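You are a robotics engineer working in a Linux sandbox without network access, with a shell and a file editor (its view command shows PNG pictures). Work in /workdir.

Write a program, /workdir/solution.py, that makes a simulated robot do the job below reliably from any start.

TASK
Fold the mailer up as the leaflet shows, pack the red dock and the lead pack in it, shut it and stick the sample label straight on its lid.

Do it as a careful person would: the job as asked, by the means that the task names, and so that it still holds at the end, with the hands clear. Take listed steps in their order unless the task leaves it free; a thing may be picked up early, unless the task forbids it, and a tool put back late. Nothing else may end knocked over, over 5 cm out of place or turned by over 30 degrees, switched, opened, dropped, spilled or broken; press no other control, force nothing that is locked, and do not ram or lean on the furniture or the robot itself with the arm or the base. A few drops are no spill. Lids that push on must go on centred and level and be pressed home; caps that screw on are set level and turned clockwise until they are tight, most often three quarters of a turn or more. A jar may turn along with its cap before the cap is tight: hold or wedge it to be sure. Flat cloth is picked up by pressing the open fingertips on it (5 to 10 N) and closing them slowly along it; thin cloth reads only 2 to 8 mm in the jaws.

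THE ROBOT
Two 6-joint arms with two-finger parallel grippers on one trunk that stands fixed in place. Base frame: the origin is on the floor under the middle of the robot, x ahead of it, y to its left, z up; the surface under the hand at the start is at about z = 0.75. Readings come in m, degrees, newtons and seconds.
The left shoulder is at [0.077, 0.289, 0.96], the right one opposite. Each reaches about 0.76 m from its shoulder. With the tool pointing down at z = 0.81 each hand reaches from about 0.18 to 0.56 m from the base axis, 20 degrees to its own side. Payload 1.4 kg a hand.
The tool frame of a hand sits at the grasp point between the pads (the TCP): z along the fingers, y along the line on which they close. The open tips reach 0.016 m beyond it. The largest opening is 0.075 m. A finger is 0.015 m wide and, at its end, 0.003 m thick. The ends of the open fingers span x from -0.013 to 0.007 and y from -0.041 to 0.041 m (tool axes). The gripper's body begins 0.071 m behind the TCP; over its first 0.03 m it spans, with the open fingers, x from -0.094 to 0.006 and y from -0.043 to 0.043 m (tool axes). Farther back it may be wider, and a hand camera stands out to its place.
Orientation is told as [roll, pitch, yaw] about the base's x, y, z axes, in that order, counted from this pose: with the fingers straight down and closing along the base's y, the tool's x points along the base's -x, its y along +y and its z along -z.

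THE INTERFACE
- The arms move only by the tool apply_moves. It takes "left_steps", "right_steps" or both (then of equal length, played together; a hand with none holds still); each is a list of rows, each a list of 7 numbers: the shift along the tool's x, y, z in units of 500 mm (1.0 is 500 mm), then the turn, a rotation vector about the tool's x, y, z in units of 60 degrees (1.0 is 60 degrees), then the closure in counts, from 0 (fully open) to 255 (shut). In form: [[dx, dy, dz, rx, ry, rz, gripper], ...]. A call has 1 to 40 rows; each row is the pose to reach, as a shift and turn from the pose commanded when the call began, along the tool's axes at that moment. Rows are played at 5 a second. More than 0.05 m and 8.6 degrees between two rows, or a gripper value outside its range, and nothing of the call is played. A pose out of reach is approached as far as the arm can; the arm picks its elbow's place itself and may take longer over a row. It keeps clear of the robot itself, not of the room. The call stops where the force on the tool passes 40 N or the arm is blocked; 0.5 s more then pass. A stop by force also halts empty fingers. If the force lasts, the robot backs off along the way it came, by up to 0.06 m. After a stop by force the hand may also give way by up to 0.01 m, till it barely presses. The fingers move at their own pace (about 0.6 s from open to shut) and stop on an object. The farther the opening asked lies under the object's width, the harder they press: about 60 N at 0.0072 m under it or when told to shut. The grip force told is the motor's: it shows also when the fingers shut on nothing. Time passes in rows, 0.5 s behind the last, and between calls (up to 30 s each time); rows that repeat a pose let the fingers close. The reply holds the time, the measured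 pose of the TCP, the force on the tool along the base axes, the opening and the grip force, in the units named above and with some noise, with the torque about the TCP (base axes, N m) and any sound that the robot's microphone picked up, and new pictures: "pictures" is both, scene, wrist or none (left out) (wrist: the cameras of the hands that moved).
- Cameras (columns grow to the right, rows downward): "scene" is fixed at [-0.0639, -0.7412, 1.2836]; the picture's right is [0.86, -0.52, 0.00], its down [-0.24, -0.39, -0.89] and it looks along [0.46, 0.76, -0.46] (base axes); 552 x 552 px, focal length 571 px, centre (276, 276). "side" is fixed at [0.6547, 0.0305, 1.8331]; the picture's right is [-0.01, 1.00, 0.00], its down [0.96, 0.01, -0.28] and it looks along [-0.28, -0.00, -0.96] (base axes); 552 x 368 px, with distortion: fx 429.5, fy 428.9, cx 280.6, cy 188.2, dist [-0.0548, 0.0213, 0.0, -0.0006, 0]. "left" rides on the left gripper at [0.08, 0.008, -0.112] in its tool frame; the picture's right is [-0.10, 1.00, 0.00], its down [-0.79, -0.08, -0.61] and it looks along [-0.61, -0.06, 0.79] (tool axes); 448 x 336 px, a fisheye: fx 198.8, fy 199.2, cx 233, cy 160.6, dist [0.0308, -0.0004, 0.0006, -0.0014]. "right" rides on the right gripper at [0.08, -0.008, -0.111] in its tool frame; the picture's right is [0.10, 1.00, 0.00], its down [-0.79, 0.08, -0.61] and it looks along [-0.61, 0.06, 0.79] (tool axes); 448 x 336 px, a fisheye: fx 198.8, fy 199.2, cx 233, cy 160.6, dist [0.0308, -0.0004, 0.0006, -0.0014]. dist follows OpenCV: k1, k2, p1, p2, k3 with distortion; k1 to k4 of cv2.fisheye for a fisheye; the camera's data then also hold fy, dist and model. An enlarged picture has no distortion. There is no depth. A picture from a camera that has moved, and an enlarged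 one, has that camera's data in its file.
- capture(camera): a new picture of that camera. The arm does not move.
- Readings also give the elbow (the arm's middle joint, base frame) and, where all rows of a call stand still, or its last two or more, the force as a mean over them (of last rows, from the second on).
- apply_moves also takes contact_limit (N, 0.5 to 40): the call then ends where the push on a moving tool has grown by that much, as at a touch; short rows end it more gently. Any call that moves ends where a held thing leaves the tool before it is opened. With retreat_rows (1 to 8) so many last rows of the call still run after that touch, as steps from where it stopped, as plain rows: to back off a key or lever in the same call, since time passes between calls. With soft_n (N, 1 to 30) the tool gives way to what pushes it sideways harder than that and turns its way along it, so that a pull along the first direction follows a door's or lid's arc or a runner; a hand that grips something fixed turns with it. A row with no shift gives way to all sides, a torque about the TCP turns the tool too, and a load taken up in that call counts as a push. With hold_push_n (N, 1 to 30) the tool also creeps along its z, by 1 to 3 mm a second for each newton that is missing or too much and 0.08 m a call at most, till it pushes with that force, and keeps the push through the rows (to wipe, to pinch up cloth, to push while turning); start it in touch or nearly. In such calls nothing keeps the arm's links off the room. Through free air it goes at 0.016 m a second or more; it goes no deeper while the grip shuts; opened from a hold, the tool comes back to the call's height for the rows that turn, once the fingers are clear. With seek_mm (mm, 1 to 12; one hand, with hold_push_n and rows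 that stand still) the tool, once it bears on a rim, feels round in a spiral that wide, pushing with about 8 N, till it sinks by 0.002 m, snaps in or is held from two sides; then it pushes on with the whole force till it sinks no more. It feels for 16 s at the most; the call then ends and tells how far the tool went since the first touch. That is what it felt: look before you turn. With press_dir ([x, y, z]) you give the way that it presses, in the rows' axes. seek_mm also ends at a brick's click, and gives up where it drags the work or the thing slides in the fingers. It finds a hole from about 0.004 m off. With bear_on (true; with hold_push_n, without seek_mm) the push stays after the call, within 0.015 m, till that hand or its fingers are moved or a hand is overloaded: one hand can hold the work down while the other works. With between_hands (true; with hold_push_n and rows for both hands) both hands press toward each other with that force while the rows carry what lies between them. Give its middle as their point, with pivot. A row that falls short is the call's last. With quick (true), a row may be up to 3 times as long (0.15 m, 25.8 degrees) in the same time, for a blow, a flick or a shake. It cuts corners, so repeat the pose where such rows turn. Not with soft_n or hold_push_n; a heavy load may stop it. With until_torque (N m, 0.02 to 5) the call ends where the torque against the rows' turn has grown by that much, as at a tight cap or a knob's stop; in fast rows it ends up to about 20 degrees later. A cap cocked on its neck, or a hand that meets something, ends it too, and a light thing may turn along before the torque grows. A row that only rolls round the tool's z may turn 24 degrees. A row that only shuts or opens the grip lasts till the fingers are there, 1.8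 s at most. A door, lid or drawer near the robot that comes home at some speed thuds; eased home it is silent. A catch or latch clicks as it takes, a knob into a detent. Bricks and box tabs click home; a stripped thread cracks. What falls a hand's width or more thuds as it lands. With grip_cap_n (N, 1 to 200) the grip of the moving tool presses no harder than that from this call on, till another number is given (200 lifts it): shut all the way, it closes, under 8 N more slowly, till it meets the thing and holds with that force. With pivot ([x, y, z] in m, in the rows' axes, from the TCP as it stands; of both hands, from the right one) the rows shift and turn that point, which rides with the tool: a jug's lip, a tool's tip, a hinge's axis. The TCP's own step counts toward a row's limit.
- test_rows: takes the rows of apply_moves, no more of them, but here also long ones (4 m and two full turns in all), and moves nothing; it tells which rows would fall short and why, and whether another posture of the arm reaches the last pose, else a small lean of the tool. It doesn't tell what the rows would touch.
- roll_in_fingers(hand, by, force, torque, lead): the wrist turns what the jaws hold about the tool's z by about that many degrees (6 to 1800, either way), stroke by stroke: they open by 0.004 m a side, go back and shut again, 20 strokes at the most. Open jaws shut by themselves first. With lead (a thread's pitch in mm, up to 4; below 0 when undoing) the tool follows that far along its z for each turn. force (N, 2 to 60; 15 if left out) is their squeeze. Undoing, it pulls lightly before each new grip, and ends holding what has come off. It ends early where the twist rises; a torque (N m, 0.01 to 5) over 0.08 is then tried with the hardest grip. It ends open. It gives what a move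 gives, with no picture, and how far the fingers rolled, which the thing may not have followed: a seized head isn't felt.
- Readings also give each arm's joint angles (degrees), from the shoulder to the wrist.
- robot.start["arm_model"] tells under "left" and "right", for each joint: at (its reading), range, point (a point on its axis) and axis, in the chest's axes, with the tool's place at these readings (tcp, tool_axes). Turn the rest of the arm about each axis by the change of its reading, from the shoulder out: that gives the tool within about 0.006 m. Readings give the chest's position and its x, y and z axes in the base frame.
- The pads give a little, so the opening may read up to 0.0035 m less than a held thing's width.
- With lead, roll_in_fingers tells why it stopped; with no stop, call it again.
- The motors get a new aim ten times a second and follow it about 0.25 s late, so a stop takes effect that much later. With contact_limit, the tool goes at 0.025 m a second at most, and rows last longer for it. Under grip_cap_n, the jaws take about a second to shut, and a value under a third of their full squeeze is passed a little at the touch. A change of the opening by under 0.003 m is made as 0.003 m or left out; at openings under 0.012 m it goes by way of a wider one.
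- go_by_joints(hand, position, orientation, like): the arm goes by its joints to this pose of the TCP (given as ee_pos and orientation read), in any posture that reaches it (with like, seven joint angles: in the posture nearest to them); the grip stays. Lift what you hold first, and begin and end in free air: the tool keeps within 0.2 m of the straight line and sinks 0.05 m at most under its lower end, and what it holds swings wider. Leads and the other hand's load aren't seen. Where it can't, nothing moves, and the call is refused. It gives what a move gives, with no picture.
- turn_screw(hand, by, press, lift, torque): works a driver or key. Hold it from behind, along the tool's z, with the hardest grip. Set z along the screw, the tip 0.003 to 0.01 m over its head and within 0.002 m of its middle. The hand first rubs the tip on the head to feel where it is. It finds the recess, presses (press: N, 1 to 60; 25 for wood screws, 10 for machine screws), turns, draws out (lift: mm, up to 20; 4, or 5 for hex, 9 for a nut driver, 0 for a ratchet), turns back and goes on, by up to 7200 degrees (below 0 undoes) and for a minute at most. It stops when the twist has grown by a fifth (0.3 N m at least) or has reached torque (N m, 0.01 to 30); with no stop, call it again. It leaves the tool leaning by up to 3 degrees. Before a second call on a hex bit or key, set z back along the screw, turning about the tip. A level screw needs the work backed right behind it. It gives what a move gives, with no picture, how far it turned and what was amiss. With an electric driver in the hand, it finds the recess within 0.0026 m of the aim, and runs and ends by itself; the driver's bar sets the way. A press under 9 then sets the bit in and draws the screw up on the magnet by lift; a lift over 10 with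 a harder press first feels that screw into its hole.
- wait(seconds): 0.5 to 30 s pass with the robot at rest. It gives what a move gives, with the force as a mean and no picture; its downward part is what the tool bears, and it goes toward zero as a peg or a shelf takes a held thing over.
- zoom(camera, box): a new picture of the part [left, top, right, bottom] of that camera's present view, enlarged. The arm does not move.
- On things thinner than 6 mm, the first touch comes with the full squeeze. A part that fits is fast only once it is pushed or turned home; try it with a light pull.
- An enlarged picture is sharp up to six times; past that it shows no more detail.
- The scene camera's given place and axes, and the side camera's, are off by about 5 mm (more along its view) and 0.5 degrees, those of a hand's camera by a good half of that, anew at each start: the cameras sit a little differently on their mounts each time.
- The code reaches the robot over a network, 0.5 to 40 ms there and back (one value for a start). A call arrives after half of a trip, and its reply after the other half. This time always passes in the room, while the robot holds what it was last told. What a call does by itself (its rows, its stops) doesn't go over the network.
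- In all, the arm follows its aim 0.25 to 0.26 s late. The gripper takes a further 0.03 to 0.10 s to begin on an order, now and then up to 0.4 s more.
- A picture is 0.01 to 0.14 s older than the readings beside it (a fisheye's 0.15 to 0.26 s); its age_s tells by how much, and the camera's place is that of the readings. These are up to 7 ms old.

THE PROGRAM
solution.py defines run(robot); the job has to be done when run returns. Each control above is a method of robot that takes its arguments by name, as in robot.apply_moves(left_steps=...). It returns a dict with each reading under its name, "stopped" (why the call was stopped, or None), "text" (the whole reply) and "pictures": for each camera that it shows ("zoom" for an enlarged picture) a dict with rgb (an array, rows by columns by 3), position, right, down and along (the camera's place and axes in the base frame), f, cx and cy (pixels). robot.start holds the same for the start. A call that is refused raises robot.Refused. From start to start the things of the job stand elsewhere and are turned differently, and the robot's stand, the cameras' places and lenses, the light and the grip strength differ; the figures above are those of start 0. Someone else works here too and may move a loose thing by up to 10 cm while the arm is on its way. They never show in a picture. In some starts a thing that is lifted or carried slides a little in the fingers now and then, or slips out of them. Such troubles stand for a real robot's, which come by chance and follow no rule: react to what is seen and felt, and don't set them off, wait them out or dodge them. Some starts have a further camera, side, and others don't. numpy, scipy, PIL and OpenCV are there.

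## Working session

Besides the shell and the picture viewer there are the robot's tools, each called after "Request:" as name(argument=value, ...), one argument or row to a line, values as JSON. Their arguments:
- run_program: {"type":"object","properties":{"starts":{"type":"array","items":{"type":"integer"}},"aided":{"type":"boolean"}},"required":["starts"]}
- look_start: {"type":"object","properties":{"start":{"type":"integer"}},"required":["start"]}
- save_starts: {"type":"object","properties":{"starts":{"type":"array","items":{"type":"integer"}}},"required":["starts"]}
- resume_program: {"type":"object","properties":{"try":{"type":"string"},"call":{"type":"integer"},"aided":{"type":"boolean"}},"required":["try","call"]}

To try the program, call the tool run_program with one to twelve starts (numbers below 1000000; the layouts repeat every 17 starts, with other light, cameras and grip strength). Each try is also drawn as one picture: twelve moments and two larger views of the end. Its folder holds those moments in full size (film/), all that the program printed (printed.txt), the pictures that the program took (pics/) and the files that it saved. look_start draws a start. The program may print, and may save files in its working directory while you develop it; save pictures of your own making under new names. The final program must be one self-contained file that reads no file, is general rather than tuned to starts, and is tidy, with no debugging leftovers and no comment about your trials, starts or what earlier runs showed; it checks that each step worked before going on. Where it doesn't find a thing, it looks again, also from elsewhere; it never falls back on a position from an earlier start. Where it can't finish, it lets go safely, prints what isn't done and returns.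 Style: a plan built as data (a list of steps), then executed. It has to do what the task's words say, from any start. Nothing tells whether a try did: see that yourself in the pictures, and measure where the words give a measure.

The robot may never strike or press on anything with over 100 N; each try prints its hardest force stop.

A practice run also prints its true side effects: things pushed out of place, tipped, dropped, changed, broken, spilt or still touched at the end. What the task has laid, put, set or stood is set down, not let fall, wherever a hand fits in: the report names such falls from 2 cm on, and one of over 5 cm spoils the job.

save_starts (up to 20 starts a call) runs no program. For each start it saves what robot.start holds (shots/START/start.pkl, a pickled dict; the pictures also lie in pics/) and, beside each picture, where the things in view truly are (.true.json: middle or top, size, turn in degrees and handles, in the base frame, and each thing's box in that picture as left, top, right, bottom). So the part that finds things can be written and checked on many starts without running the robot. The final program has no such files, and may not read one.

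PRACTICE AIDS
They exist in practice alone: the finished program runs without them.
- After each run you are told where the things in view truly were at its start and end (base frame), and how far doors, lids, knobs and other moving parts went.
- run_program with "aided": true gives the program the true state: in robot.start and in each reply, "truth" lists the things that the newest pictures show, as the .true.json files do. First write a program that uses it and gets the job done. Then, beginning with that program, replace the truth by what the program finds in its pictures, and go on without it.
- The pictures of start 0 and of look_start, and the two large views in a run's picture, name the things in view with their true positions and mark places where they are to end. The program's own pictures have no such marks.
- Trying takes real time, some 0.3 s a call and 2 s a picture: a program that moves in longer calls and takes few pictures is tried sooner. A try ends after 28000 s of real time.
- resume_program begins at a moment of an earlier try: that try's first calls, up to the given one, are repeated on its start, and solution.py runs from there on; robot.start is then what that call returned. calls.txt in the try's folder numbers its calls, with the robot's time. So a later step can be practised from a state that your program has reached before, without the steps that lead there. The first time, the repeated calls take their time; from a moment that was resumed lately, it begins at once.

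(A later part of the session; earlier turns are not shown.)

```bash
cd /workdir && ls -la . src exp
```

```text
.:
total 100
drwxr-xr-x 11 agent agent  4096 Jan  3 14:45 .
drwxr-xr-x 22 root  root   4096 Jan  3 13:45 ..
drwxr-xr-x  2 agent agent  4096 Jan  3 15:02 __pycache__
-rw-r--r--  1 agent agent  2301 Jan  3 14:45 dry.py
drwxr-xr-x  2 agent agent  4096 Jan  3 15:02 exp
-rwxr-xr-x  1 agent agent    73 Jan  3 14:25 last.sh
-rwxr-xr-x  1 agent agent   165 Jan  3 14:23 mk.sh
-rw-r--r--  1 agent agent   704 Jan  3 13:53 mont.py
drwxr-xr-x  3 agent agent  4096 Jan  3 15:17 old
drwxr-xr-x  2 agent agent  4096 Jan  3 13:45 pics
drwxr-xr-x 23 agent agent  4096 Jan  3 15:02 runs
drwxr-xr-x 39 agent agent  4096 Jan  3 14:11 shots
-rw-r--r--  1 agent agent 33829 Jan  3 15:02 solution.py
drwxr-xr-x  2 agent agent  4096 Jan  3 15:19 src
drwxr-xr-x  3 agent agent  4096 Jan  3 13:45 start0
drwxr-xr-x  2 agent agent  4096 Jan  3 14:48 v

exp:
total 108
drwxr-xr-x  2 agent agent 4096 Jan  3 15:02 .
drwxr-xr-x 11 agent agent 4096 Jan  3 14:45 ..
-rw-r--r--  1 agent agent 3354 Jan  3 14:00 calib0.py
-rw-r--r--  1 agent agent 1526 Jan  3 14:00 calib1.py
-rw-r--r--  1 agent agent  565 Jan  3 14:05 calib2.py
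-rw-r--r--  1 agent agent 1332 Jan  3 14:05 calib3.py
-rw-r--r--  1 agent agent 2443 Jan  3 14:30 dev.py
-rw-r--r--  1 agent agent 1260 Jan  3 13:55 e1.py
-rw-r--r--  1 agent agent 1421 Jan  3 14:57 e10.py
-rw-r--r--  1 agent agent 2168 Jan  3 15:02 e11.py
-rw-r--r--  1 agent agent 1357 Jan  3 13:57 e2.py
-rw-r--r--  1 agent agent 1440 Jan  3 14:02 e3.py
-rw-r--r--  1 agent agent 1227 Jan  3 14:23 e4.py
-rw-r--r--  1 agent agent  789 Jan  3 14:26 e5.py
-rw-r--r--  1 agent agent 1236 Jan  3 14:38 e6.py
-rw-r--r--  1 agent agent  742 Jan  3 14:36 e7.py
-rw-r--r--  1 agent agent 1410 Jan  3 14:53 e8.py
-rw-r--r--  1 agent agent  673 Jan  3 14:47 e9.py
-rw-r--r--  1 agent agent  457 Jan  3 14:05 id1.py
-rw-r--r--  1 agent agent  917 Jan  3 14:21 id2.py
-rw-r--r--  1 agent agent  578 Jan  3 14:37 id3.py
-rw-r--r--  1 agent agent  852 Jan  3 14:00 kin0.py
-rw-r--r--  1 agent agent  395 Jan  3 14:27 lib.py
-rw-r--r--  1 agent agent  999 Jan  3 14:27 maps.py
-rw-r--r--  1 agent agent 1027 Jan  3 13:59 rect.py
-rw-r--r--  1 agent agent  633 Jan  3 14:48 t_balls.py
-rw-r--r--  1 agent agent  756 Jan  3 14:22 t_blank.py

src:
total 60
drwxr-xr-x  2 agent agent  4096 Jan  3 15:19 .
drwxr-xr-x 11 agent agent  4096 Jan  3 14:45 ..
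-rw-r--r--  1 agent agent  3413 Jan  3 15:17 a_geom.py
-rw-r--r--  1 agent agent  5381 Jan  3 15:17 b_kin.py
-rw-r--r--  1 agent agent  3038 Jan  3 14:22 c_cam.py
-rw-r--r--  1 agent agent  6821 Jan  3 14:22 d_blank.py
-rw-r--r--  1 agent agent  3361 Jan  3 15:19 e_room.py
-rw-r--r--  1 agent agent 10481 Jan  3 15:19 f_rig.py
-rw-r--r--  1 agent agent  3941 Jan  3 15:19 g_calib.py
-rw-r--r--  1 agent agent  4626 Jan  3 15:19 h_stroke.py
```

```bash
cd /workdir && cat src/a_geom.py src/b_kin.py
```

```text
import numpy as np
import cv2
from scipy.ndimage import map_coordinates
from scipy.optimize import least_squares
from scipy.spatial import ConvexHull
from scipy.spatial.transform import Rotation

# ---------------------------------------------------------------- geometry
TABLE_Z = 0.75
DOWN = np.diag([-1.0, 1.0, -1.0])
EX, EY, EZ = np.eye(3)


class Trouble(Exception):
    """A step that could not be done."""


def rv(v):
    """Rotation matrices of rotation vectors."""
    v = np.array(v, float)
    return Rotation.from_rotvec(v.reshape(-1, 3)).as_matrix().reshape(v.shape + (3,))


def rot(axis, degrees):
    return rv(np.asarray(axis, float) * np.radians(degrees)[..., None])


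def log_rot(R):
    return Rotation.from_matrix(R.reshape(-1, 3, 3)).as_rotvec().reshape(R.shape[:-1])


def turned(R, v):
    return (R @ np.asarray(v, float)[..., None])[..., 0]


def pose(R, p):
    T = np.zeros(np.broadcast_shapes(np.shape(R)[:-2], np.shape(p)[:-1]) + (4, 4))
    T[..., :3, :3], T[..., :3, 3], T[..., 3, 3] = R, p, 1
    return T


def shift(p):
    return pose(np.eye(3), p)


def turn_about(point, axis, degrees):
    R = rot(axis, degrees)
    return pose(R, point - turned(R, point))


def inv(T):
    R = T[..., :3, :3].swapaxes(-1, -2)
    return pose(R, -turned(R, T[..., :3, 3]))


def apply(T, P):
    """Points moved by one pose, or a list of points moved by each of many poses."""
    P = np.asarray(P, float) @ T[..., :3, :3].swapaxes(-1, -2)
    return P + (T[..., None, :3, 3] if P.ndim >= T.ndim > 2 else T[..., :3, 3])


def blend(A, B, t):
    t = np.asarray(t, float)[..., None]
    return pose(A[:3, :3] @ rv(t * log_rot(A[:3, :3].T @ B[:3, :3])), A[:3, 3] + t * (B[:3, 3] - A[:3, 3]))


def gap(A, B):
    """Distance (m) and angle (degrees) between poses."""
    D = inv(A) @ B
    return norm(D[..., :3, 3]), np.degrees(norm(log_rot(D[..., :3, :3])))


def norm(v):
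    return np.linalg.norm(v, axis=-1)


def unit(v):
    v = np.asarray(v, float)
    return v / norm(v)[..., None]


def mm(*v):
    return np.array(v, float) / 1000


def wrap(degrees, period=360):
    return (degrees + period / 2) % period - period / 2


def flat_pose(x, y, yaw, z=TABLE_Z):
    return pose(rot(EZ, yaw), np.stack(np.broadcast_arrays(x, y, z), -1))


def yaw_of(T):
    return np.degrees(np.arctan2(T[..., 1, 0], T[..., 0, 0]))


def tool_axes(roll, pitch, yaw):
    return rot(EZ, yaw) @ rot(EY, pitch) @ rot(EX, roll) @ DOWN


def pointing(fingers, camera):
    """Tool axes with the fingers along one direction and the camera's side toward another."""
    z = unit(fingers)
    y = unit(np.cross(z, camera))
    return np.stack(np.broadcast_arrays(np.cross(y, z), y, z), -1)


def search(cost, size, first=None, count=160, rounds=7, spread=1.0):
    """Lowest cost found by sampling ever closer round the best samples, and where it lies."""
    best = np.zeros(size) if first is None else first
    X = best + spread * RANDOM.standard_normal((3 * count, size))
    for k in range(rounds):
        X[0] = best
        costs = cost(X)
        order = np.argsort(costs)
        best, lowest, parents = X[order[0]], costs[order[0]], X[order[:max(2, 14 - 2 * k)]]
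        X = parents[RANDOM.integers(len(parents), size=count)]
        X = X + spread * 0.45 * 0.72 ** k * RANDOM.standard_normal(X.shape) * (RANDOM.random(X.shape) < 0.6)
    return lowest, best


RANDOM = np.random.default_rng(0)

# ---------------------------------------------------------------- arm model
# A hand's pose has the tool's axes and its origin between the fingertips.
SIDE = {'left': 1, 'right': -1}
JOINT_RANGE = np.radians([[-148, 173], [-88, 118], [22, 175], [-88, 88], [2, 178], [-118, 118]])
FRICTION = np.radians([0.35, 1.1, 0.65, 0.68, 0.8, 0.65])     # how far a joint trails its command
BACKLASH = np.radians([0.19, 0.05, 0.06, 0.1, 0.12, 0.14])
STIFFNESS = np.array([80.0, 80, 80, 10, 10, 10])              # N m per radian
SAG = np.radians([0, 0.1, 0.22, 0.2, 0.5, 0])                 # per N m of gravity load
TIP = shift(mm(1, 0, 16))                                     # from the TCP
OPEN, SHUT = 0.075, 0.0


def arm_chain(s):
    points = np.array([[.06, .3 * s, .9191], [.08, .3 * s, .96], [.08, .3 * s, 1.224],
                       [.02, .3 * s, 1.469], [.02, .3 * s, 1.543], [.02, .3 * s, 1.543]])
    axes = np.array([-s * EZ, EY, EY, EY, -s * EX, EY])
    return points, axes, pose([[1, 0, 0], [0, 0, -s], [0, s, 0]], [.064, .1337 * s, 1.543]) @ TIP


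CHAIN = {hand: arm_chain(s) for hand, s in SIDE.items()}


def link_moves(hand, q):
    """How each link has moved from its place in the stretched arm."""
    points, axes, _ = CHAIN[hand]
    T = turn_about(points, axes, np.degrees(q))
    for j in range(1, 6):
        T[..., j, :, :] = T[..., j - 1, :, :] @ T[..., j, :, :]
    return T


def fk(hand, q):
    return link_moves(hand, q)[..., 5, :, :] @ CHAIN[hand][2]


def ik(hand, T):
    """Joint angles for poses of the hand; out of reach, the elbow passes its range."""
    s, x, z = SIDE[hand], T[..., :3, 0], T[..., :3, 2]
    wrist = T[..., :3, 3] - 0.045 * x - 0.1823 * z - [0.06, 0.3 * s, 0.96]
    heading = np.arctan2(wrist[..., 1], wrist[..., 0])
    ahead = np.stack([np.cos(heading), np.sin(heading), 0 * heading], -1)
    pitch = np.arctan2((z * ahead).sum(-1), z[..., 2]) % (2 * np.pi)
    x0 = ahead * np.cos(pitch)[..., None] - EZ * np.sin(pitch)[..., None]
    r, h = norm(wrist[..., :2]) - 0.02 - 0.074 * np.sin(pitch), wrist[..., 2] - 0.074 * np.cos(pitch)
    upper, fore = 0.264, np.hypot(0.06, 0.245)
    c = (r * r + h * h - upper ** 2 - fore ** 2) / (2 * upper * fore)
    bend = np.arccos(np.clip(c, -1, 1)) - np.maximum(c - 1, 0)
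    q2, q3 = np.arctan2(r, h) - np.arctan2(fore * np.sin(bend), upper + fore * np.cos(bend)), bend + np.arctan2(0.06, 0.245)
    return np.stack([-s * heading, q2, q3, pitch - q2 - q3, np.arccos(np.clip(-s * np.cross(ahead, z)[..., 2], -1, 1)),
                     np.arctan2(-s * (x * np.cross(z, x0)).sum(-1), (x * x0).sum(-1))], -1)


def joint_margin(q):
    """Degrees left to the nearest joint stop."""
    return np.degrees(np.minimum(q - JOINT_RANGE[:, 0], JOINT_RANGE[:, 1] - q).min(-1))


def joint_lines(hand, q):
    T, (points, axes, tool) = link_moves(hand, q), CHAIN[hand]
    return turned(T[..., :3, :3], points) + T[..., :3, 3], turned(T[..., :3, :3], axes), T[..., 5, :, :] @ tool


def gravity_load(hand, q):
    P, A, T = joint_lines(hand, q)
    masses = [(P[..., 1:3, :].mean(-2), 1.2, 2), (P[..., 2:4, :].mean(-2), 1.0, 3),
              (P[..., 4, :] + 0.04 * SIDE[hand] * A[..., 4, :], 0.4, 4), (apply(T, mm(-45, 0, -126)), 0.9, 6)]
    return sum(9.81 * mass * np.cross(centre[..., None, :] - P, A)[..., 2] * (np.arange(6) < n) for centre, mass, n in masses)


def give(hand, q, push):
    """How far each joint's command must lead for the fingertips to push with that force."""
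    P, A, T = joint_lines(hand, q)
    return turned(np.cross(A, T[..., None, :3, 3] - P), push) / STIFFNESS


def beads(a, b, radius, n):
    """A row of balls from a to b: x, y, z and radius, given in mm."""
    return np.linspace([*a, np.ravel(radius)[0]], [*b, np.ravel(radius)[-1]], n) / 1000


# The arm as balls: one finger and the hand in the hand's axes, the links as in the stretched left arm.
FINGER = np.concatenate([beads((3, 1.3, -3), (2, 3, -28), (2.5, 4.5), 4), beads((-3, 1.3, -3), (-13, 3, -28), (2.5, 4.5), 4),
                         beads((-1, 5, -42), (-5, 10, -66), (7, 12), 3), beads((-23, 5, -42), (-62, 10, -68), (7, 12), 4),
                         beads((-82, 11, -83), (-8, 11, -83), 14, 4)])
HAND = np.concatenate([beads((-45, 0, -150), (-45, 0, -125), 34, 2), beads((84, 0, -135), (84, 0, -135), 21, 1),
                       beads((5, 0, -150), (52, 0, -141), 11, 3), beads((-85, 0, -115), (-85, 0, -115), 24, 1)]
                      + [beads((-76, y, -102), (-12, y, -102), 19, 3) for y in (-29, 0, 29)])
LINKS = {4: beads((20, 305, 1543), (20, 270, 1543), 38, 2), 3: beads((-20, 300, 1500), (-45, 300, 1543), 40, 2),
         2: beads((20, 300, 1469), (20, 300, 1224), 42, 7), 1: beads((80, 300, 1224), (80, 300, 1030), 48, 4)}
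RADII = np.concatenate([FINGER, FINGER, HAND, *LINKS.values()])[:, 3]
FROM_TIP = np.r_[-FINGER[:, 2], -FINGER[:, 2], -HAND[:, 2], np.full(sum(map(len, LINKS.values())), 0.2)]


def arm_balls(hand, q, opening):
    """Centres of the arm's balls."""
    T = link_moves(hand, q)
    finger = FINGER[:, :3] + np.asarray(opening, float)[..., None, None] * EY / 2
    tool = T[..., 5, :, :] @ CHAIN[hand][2]
    return np.concatenate([apply(tool, finger), apply(tool, finger * [1, -1, 1]), apply(tool, HAND[:, :3])]
                          + [apply(T[..., j, :, :], balls[:, :3] * [1, SIDE[hand], 1]) for j, balls in LINKS.items()], -2)
```

```bash
cd /workdir && cat src/c_cam.py src/d_blank.py
```

```text
# ---------------------------------------------------------------- cameras
class View:
    """One picture with its camera."""

    def __init__(self, data):
        self.rgb = np.asarray(data['rgb'])
        axes = np.array([data['right'], data['down'], data['along']], float).T
        self.told = pose(Rotation.from_matrix(axes).as_matrix(), data['position'])
        self.T = self.told.copy()
        self.f = np.array([data['f'], data.get('fy', data['f'])], float)
        self.c = np.array([data['cx'], data['cy']], float) - 0.5
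        self.dist = data.get('dist')
        self.fisheye = data.get('model') == 'fisheye'
        self.size = np.array(self.rgb.shape[1::-1])
        self.smooth = cv2.GaussianBlur(self.rgb.astype(np.float32), (0, 0), 0.6)

    def project(self, P, T=None):
        T = self.T if T is None else T
        d = (np.asarray(P, float) - T[:3, 3]) @ T[:3, :3]
        xy, z, k = d[..., :2], d[..., 2:], self.dist
        if self.fisheye:
            r = np.linalg.norm(xy, axis=-1, keepdims=True) + 1e-12
            t = np.arctan2(r, z)
            u = np.minimum(t, 1.6) ** 2
            xy = xy / r * t * (1 + u * (k[0] + u * (k[1] + u * (k[2] + u * k[3]))))
        else:
            xy = xy / np.maximum(z, 1e-3)
            if k is not None:
                u = np.minimum((xy ** 2).sum(-1, keepdims=True), 2.0)
                xy = xy * (1 + u * (k[0] + u * (k[1] + u * k[4])))
        return self.c + self.f * xy

    def rays(self, uv):
        """Unit directions, in the camera's axes, of pixels."""
        seen = (np.asarray(uv, float) - self.c) / self.f
        r = np.linalg.norm(seen, axis=-1, keepdims=True) + 1e-12
        t, k = r, self.dist
        for _ in range(6 if k is not None else 0):
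            u = np.minimum(t, 1.5) ** 2
            t = r / (1 + u * (k[0] + u * (k[1] + u * (k[2] + u * k[3] if self.fisheye else k[4]))))
        if not self.fisheye:
            t = np.arctan(t)
        return np.concatenate([seen / r * np.sin(t), np.cos(t)], -1)

    def on_plane(self, uv, z):
        d = self.rays(uv) @ self.T[:3, :3].T
        return self.T[:3, 3] + d * ((z - self.T[2, 3]) / d[..., 2:])

    def inside(self, uv, margin=2):
        ok = ((uv > margin) & (uv < self.size - 1 - margin)).all(-1)
        if self.fisheye:
            ok &= np.linalg.norm(uv - self.size / 2, axis=-1) < 0.47 * self.size[0] - margin
        return ok

    def colours(self, uv):
        shape = uv.shape[:-1]
        at = [uv[..., 1].ravel(), uv[..., 0].ravel()]
        return np.stack([map_coordinates(self.smooth[..., k], at, order=1, mode='nearest') for k in range(3)], -1).reshape(shape + (3,))


def warmth(rgb):
    """About +0.2 on brown card, below 0 on the blue bench, near 0 on greys."""
    return (rgb[..., 0] - rgb[..., 2]) / (rgb.sum(-1) + 30)


def is_card(rgb):
    r, g, b = rgb[..., 0], rgb[..., 1], rgb[..., 2]
    return (warmth(rgb) > 0.08) & (g > 0.6 * r) & (r > g) & (r > 45)


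def is_bench(rgb):
    return (warmth(rgb) < -0.06) & (rgb[..., 2] > 0.85 * rgb[..., 1])


# ---------------------------------------------------------------- the mailer's die-cut (mm)
# Mailer frame: origin under the middle of the floor, x toward the lid, y to the left.
CARD = 0.0016
FLOOR_X, FLOOR_Y, EAR_Y, WING_Y = 51.0, 80.9, 78.4, 72.7
LID_X, TUCK_X, TOP_Y, INNER_Y = 114.6, 214.6, 145.0, 149.6


def both_halves(half):
    return half + [(x, -y) for x, y in half[::-1]]


def die_cut():
    """name: (parent, point on the crease, axis of the fold, outline)."""
    notch = [(-114.6 + 11 * np.cos(a), 11 * np.sin(a)) for a in np.radians([15, 50, 90])]
    ear = [(53, EAR_Y), (53, 121), (57.5, 125.1), (97, 125), (111.5, 100.3), (113, EAR_Y)]
    wing = [(117.3, WING_Y), (118.5, 82), (121.7, 90.4), (127, 99.3), (136.3, 109.5), (147, 119),
            (159.3, 128.1), (189.7, 128.1), (209.7, WING_Y)]
    cut = {
        'floor': (None, (0, 0), EY, both_halves([(-FLOOR_X, FLOOR_Y), (FLOOR_X, FLOOR_Y)])),
        'front': ('floor', (-FLOOR_X, 0), EY, both_halves(notch + [(-LID_X, EAR_Y), (-FLOOR_X, EAR_Y)])),
        'back': ('floor', (FLOOR_X, 0), -EY, both_halves([(FLOOR_X, EAR_Y), (LID_X, EAR_Y)])),
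        'lid': ('back', (LID_X, 0), -EY, both_halves([(LID_X, WING_Y), (TUCK_X, WING_Y)])),
        'tuck': ('lid', (TUCK_X, 0), -EY, both_halves([(TUCK_X, 68.4), (251, 68.4), (259.3, 66.7), (267, 61.2), (271.3, 54), (273, 46)])),
    }
    for name, s in SIDE.items():
        def side(parent, y, outline):
            return parent, (0, s * y), s * EX, [(a, s * b) for a, b in outline]
        cut['front ear ' + name] = side('front', EAR_Y, [(-x, y) for x, y in ear])
        cut['back ear ' + name] = side('back', EAR_Y, ear)
        cut['wing ' + name] = side('lid', WING_Y, wing)
        cut['outer ' + name] = side('floor', FLOOR_Y, [(-52, FLOOR_Y), (-52, TOP_Y), (52, TOP_Y), (52, FLOOR_Y)])
        cut['top ' + name] = side('outer ' + name, TOP_Y, [(-48.5, TOP_Y), (-48.3, INNER_Y), (48.3, INNER_Y), (48.5, TOP_Y)])
        cut['inner ' + name] = side('top ' + name, INNER_Y, [(-48.3, INNER_Y), (-45.3, 211.6), (-10.8, 211.6), (-7.5, 213.4),
                                                             (7.5, 213.4), (10.8, 211.6), (45.3, 211.6), (48.3, INNER_Y)])
    return {name: (parent, np.r_[mm(*at), CARD / 2], axis, np.c_[np.array(outline) / 1000, np.full(len(outline), CARD / 2)])
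            for name, (parent, at, axis, outline) in cut.items()}


PANELS = die_cut()


def panel_poses(M, folds):
    """Where each panel is, as a move of its place in the flat blank."""
    poses = {}
    for name, (parent, at, axis, _) in PANELS.items():
        poses[name] = M if parent is None else poses[parent] @ turn_about(at, axis, folds.get(name, 0.0))
    return poses


def blank_mask(step, reach):
    n = int(round(reach / step))
    mask = np.zeros((2 * n + 1, 2 * n + 1), np.uint8)
    for _, _, _, outline in PANELS.values():
        cv2.fillPoly(mask, [np.round((outline[:, 1::-1] / step + n) * 16).astype(np.int32)], 1, shift=4)
    return mask


def edge_samples(outline, spacing):
    """Points along an outline with their directions and outward normals."""
    centre, samples = outline.mean(0), []
    for a, b in zip(outline, np.roll(outline, -1, 0)):
        length = np.linalg.norm(b - a)
        if length > 0.007:
            along = (b - a) / length
            out = np.cross(along, EZ)
            out *= np.sign(out @ (a - centre))
            n = max(1, int(length / spacing))
            samples += [(a + (b - a) * (k + 0.5) / n, along, out) for k in range(n)]
    return np.array(samples).reshape(-1, 3, 3)


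def blank_rim():
    samples = np.concatenate([edge_samples(outline, 0.005) for _, _, _, outline in PANELS.values()])
    beyond = np.round((samples[:, 0, :2] + 0.004 * samples[:, 2, :2]) / 0.001).astype(int) + 300
    return samples[blank_mask(0.001, 0.3)[beyond[:, 0], beyond[:, 1]] == 0]


RIM = blank_rim()


def find_blank(views):
    """Rough pose of the flat blank and how well it matches (1 at best)."""
    step = 0.005
    xs, ys = np.arange(-0.3, 1.2, step), np.arange(-0.9, 0.9, step)
    grid = np.stack(np.meshgrid(xs, ys, [TABLE_Z], indexing='ij'), -1)[:, :, 0]
    total, weight = np.zeros(grid.shape[:2]), np.zeros(grid.shape[:2])
    for view in views:
        uv = view.project(grid)
        rgb, seen = view.colours(uv), view.inside(uv)
        card, bench = is_card(rgb) & seen, is_bench(rgb) & seen
        total += card * 1.0 - bench
        weight += card | bench
    evidence = (total / np.maximum(weight, 1)).astype(np.float32)
    mask = blank_mask(step, 0.32).astype(np.float32)
    around = cv2.dilate(mask, cv2.getStructuringElement(cv2.MORPH_ELLIPSE, (13, 13))) - mask
    pattern, n = (mask / mask.sum() - around / around.sum()) / 2, len(mask) // 2
    best = (-1, None)
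    for yaw in range(-120, 121, 3):
        turned = cv2.warpAffine(pattern, cv2.getRotationMatrix2D((n, n), yaw, 1), pattern.shape)
        _, score, _, (j, i) = cv2.minMaxLoc(cv2.matchTemplate(evidence, turned, cv2.TM_CCORR))
        if score > best[0]:
            best = (score, flat_pose(xs[i + n], ys[j + n], yaw))
    return best[1], best[0]


def camera_from_blank(view, M, searches=(28, 20, 14, 9, 6, 4, 3)):
    """The camera's pose against the flat blank's rim, or None."""
    P, along, out = apply(M, RIM[:, 0]), RIM[:, 1] @ M[:3, :3].T, RIM[:, 2] @ M[:3, :3].T
    T = view.T.copy()
    for reach in searches:
        uv = view.project(P, T)
        normal = unit((view.project(P + 0.001 * along, T) - uv)[:, ::-1] * [-1, 1])
        normal *= np.sign(((view.project(P + 0.001 * out, T) - uv) * normal).sum(1))[:, None]
        s = np.arange(-reach - 3, reach + 3.1, 0.5)
        line = uv[:, None] + normal[:, None] * s[:, None]
        rgb = view.colours(line)
        drop = rgb[:, 5:-7, 0] - rgb[:, 7:-5, 0]
        rim = is_card(rgb[:, :-12]) & is_bench(rgb[:, 12:]) & view.inside(line[:, 6:-6], 4)
        k = np.where(rim, drop, -1).argmax(1)
        i = np.arange(len(k))
        good = rim[i, k] & (k > 0) & (k < drop.shape[1] - 1)
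        if good.sum() < 50:
            return None
        i, k, normal = i[good], k[good], normal[good]
        a, b, c = drop[i, k - 1], drop[i, k], drop[i, k + 1]
        found = uv[i] + normal * (s[k + 6] + 0.5 * np.clip(0.5 * (a - c) / (a - 2 * b + c - 1e-6), -1, 1))[:, None]

        def misfit(x):
            return ((view.project(P[i], T @ pose(rv(x[:3]), x[3:])) - found) * normal).sum(1)
        for _ in range(3):
            r = misfit(np.zeros(6))
            J = np.stack([(misfit(d) - r) / 1e-5 for d in 1e-5 * np.eye(6)], 1)
            w = 1 / (1 + (4 * r / reach) ** 2)
            x = -np.linalg.solve(J.T @ (J * w[:, None]) + np.diag([1e2] * 3 + [1e4] * 3), J.T @ (w * r))
            T = T @ pose(rv(x[:3]), x[3:])
    return T if np.median(np.abs(r)) < 0.5 else None
```

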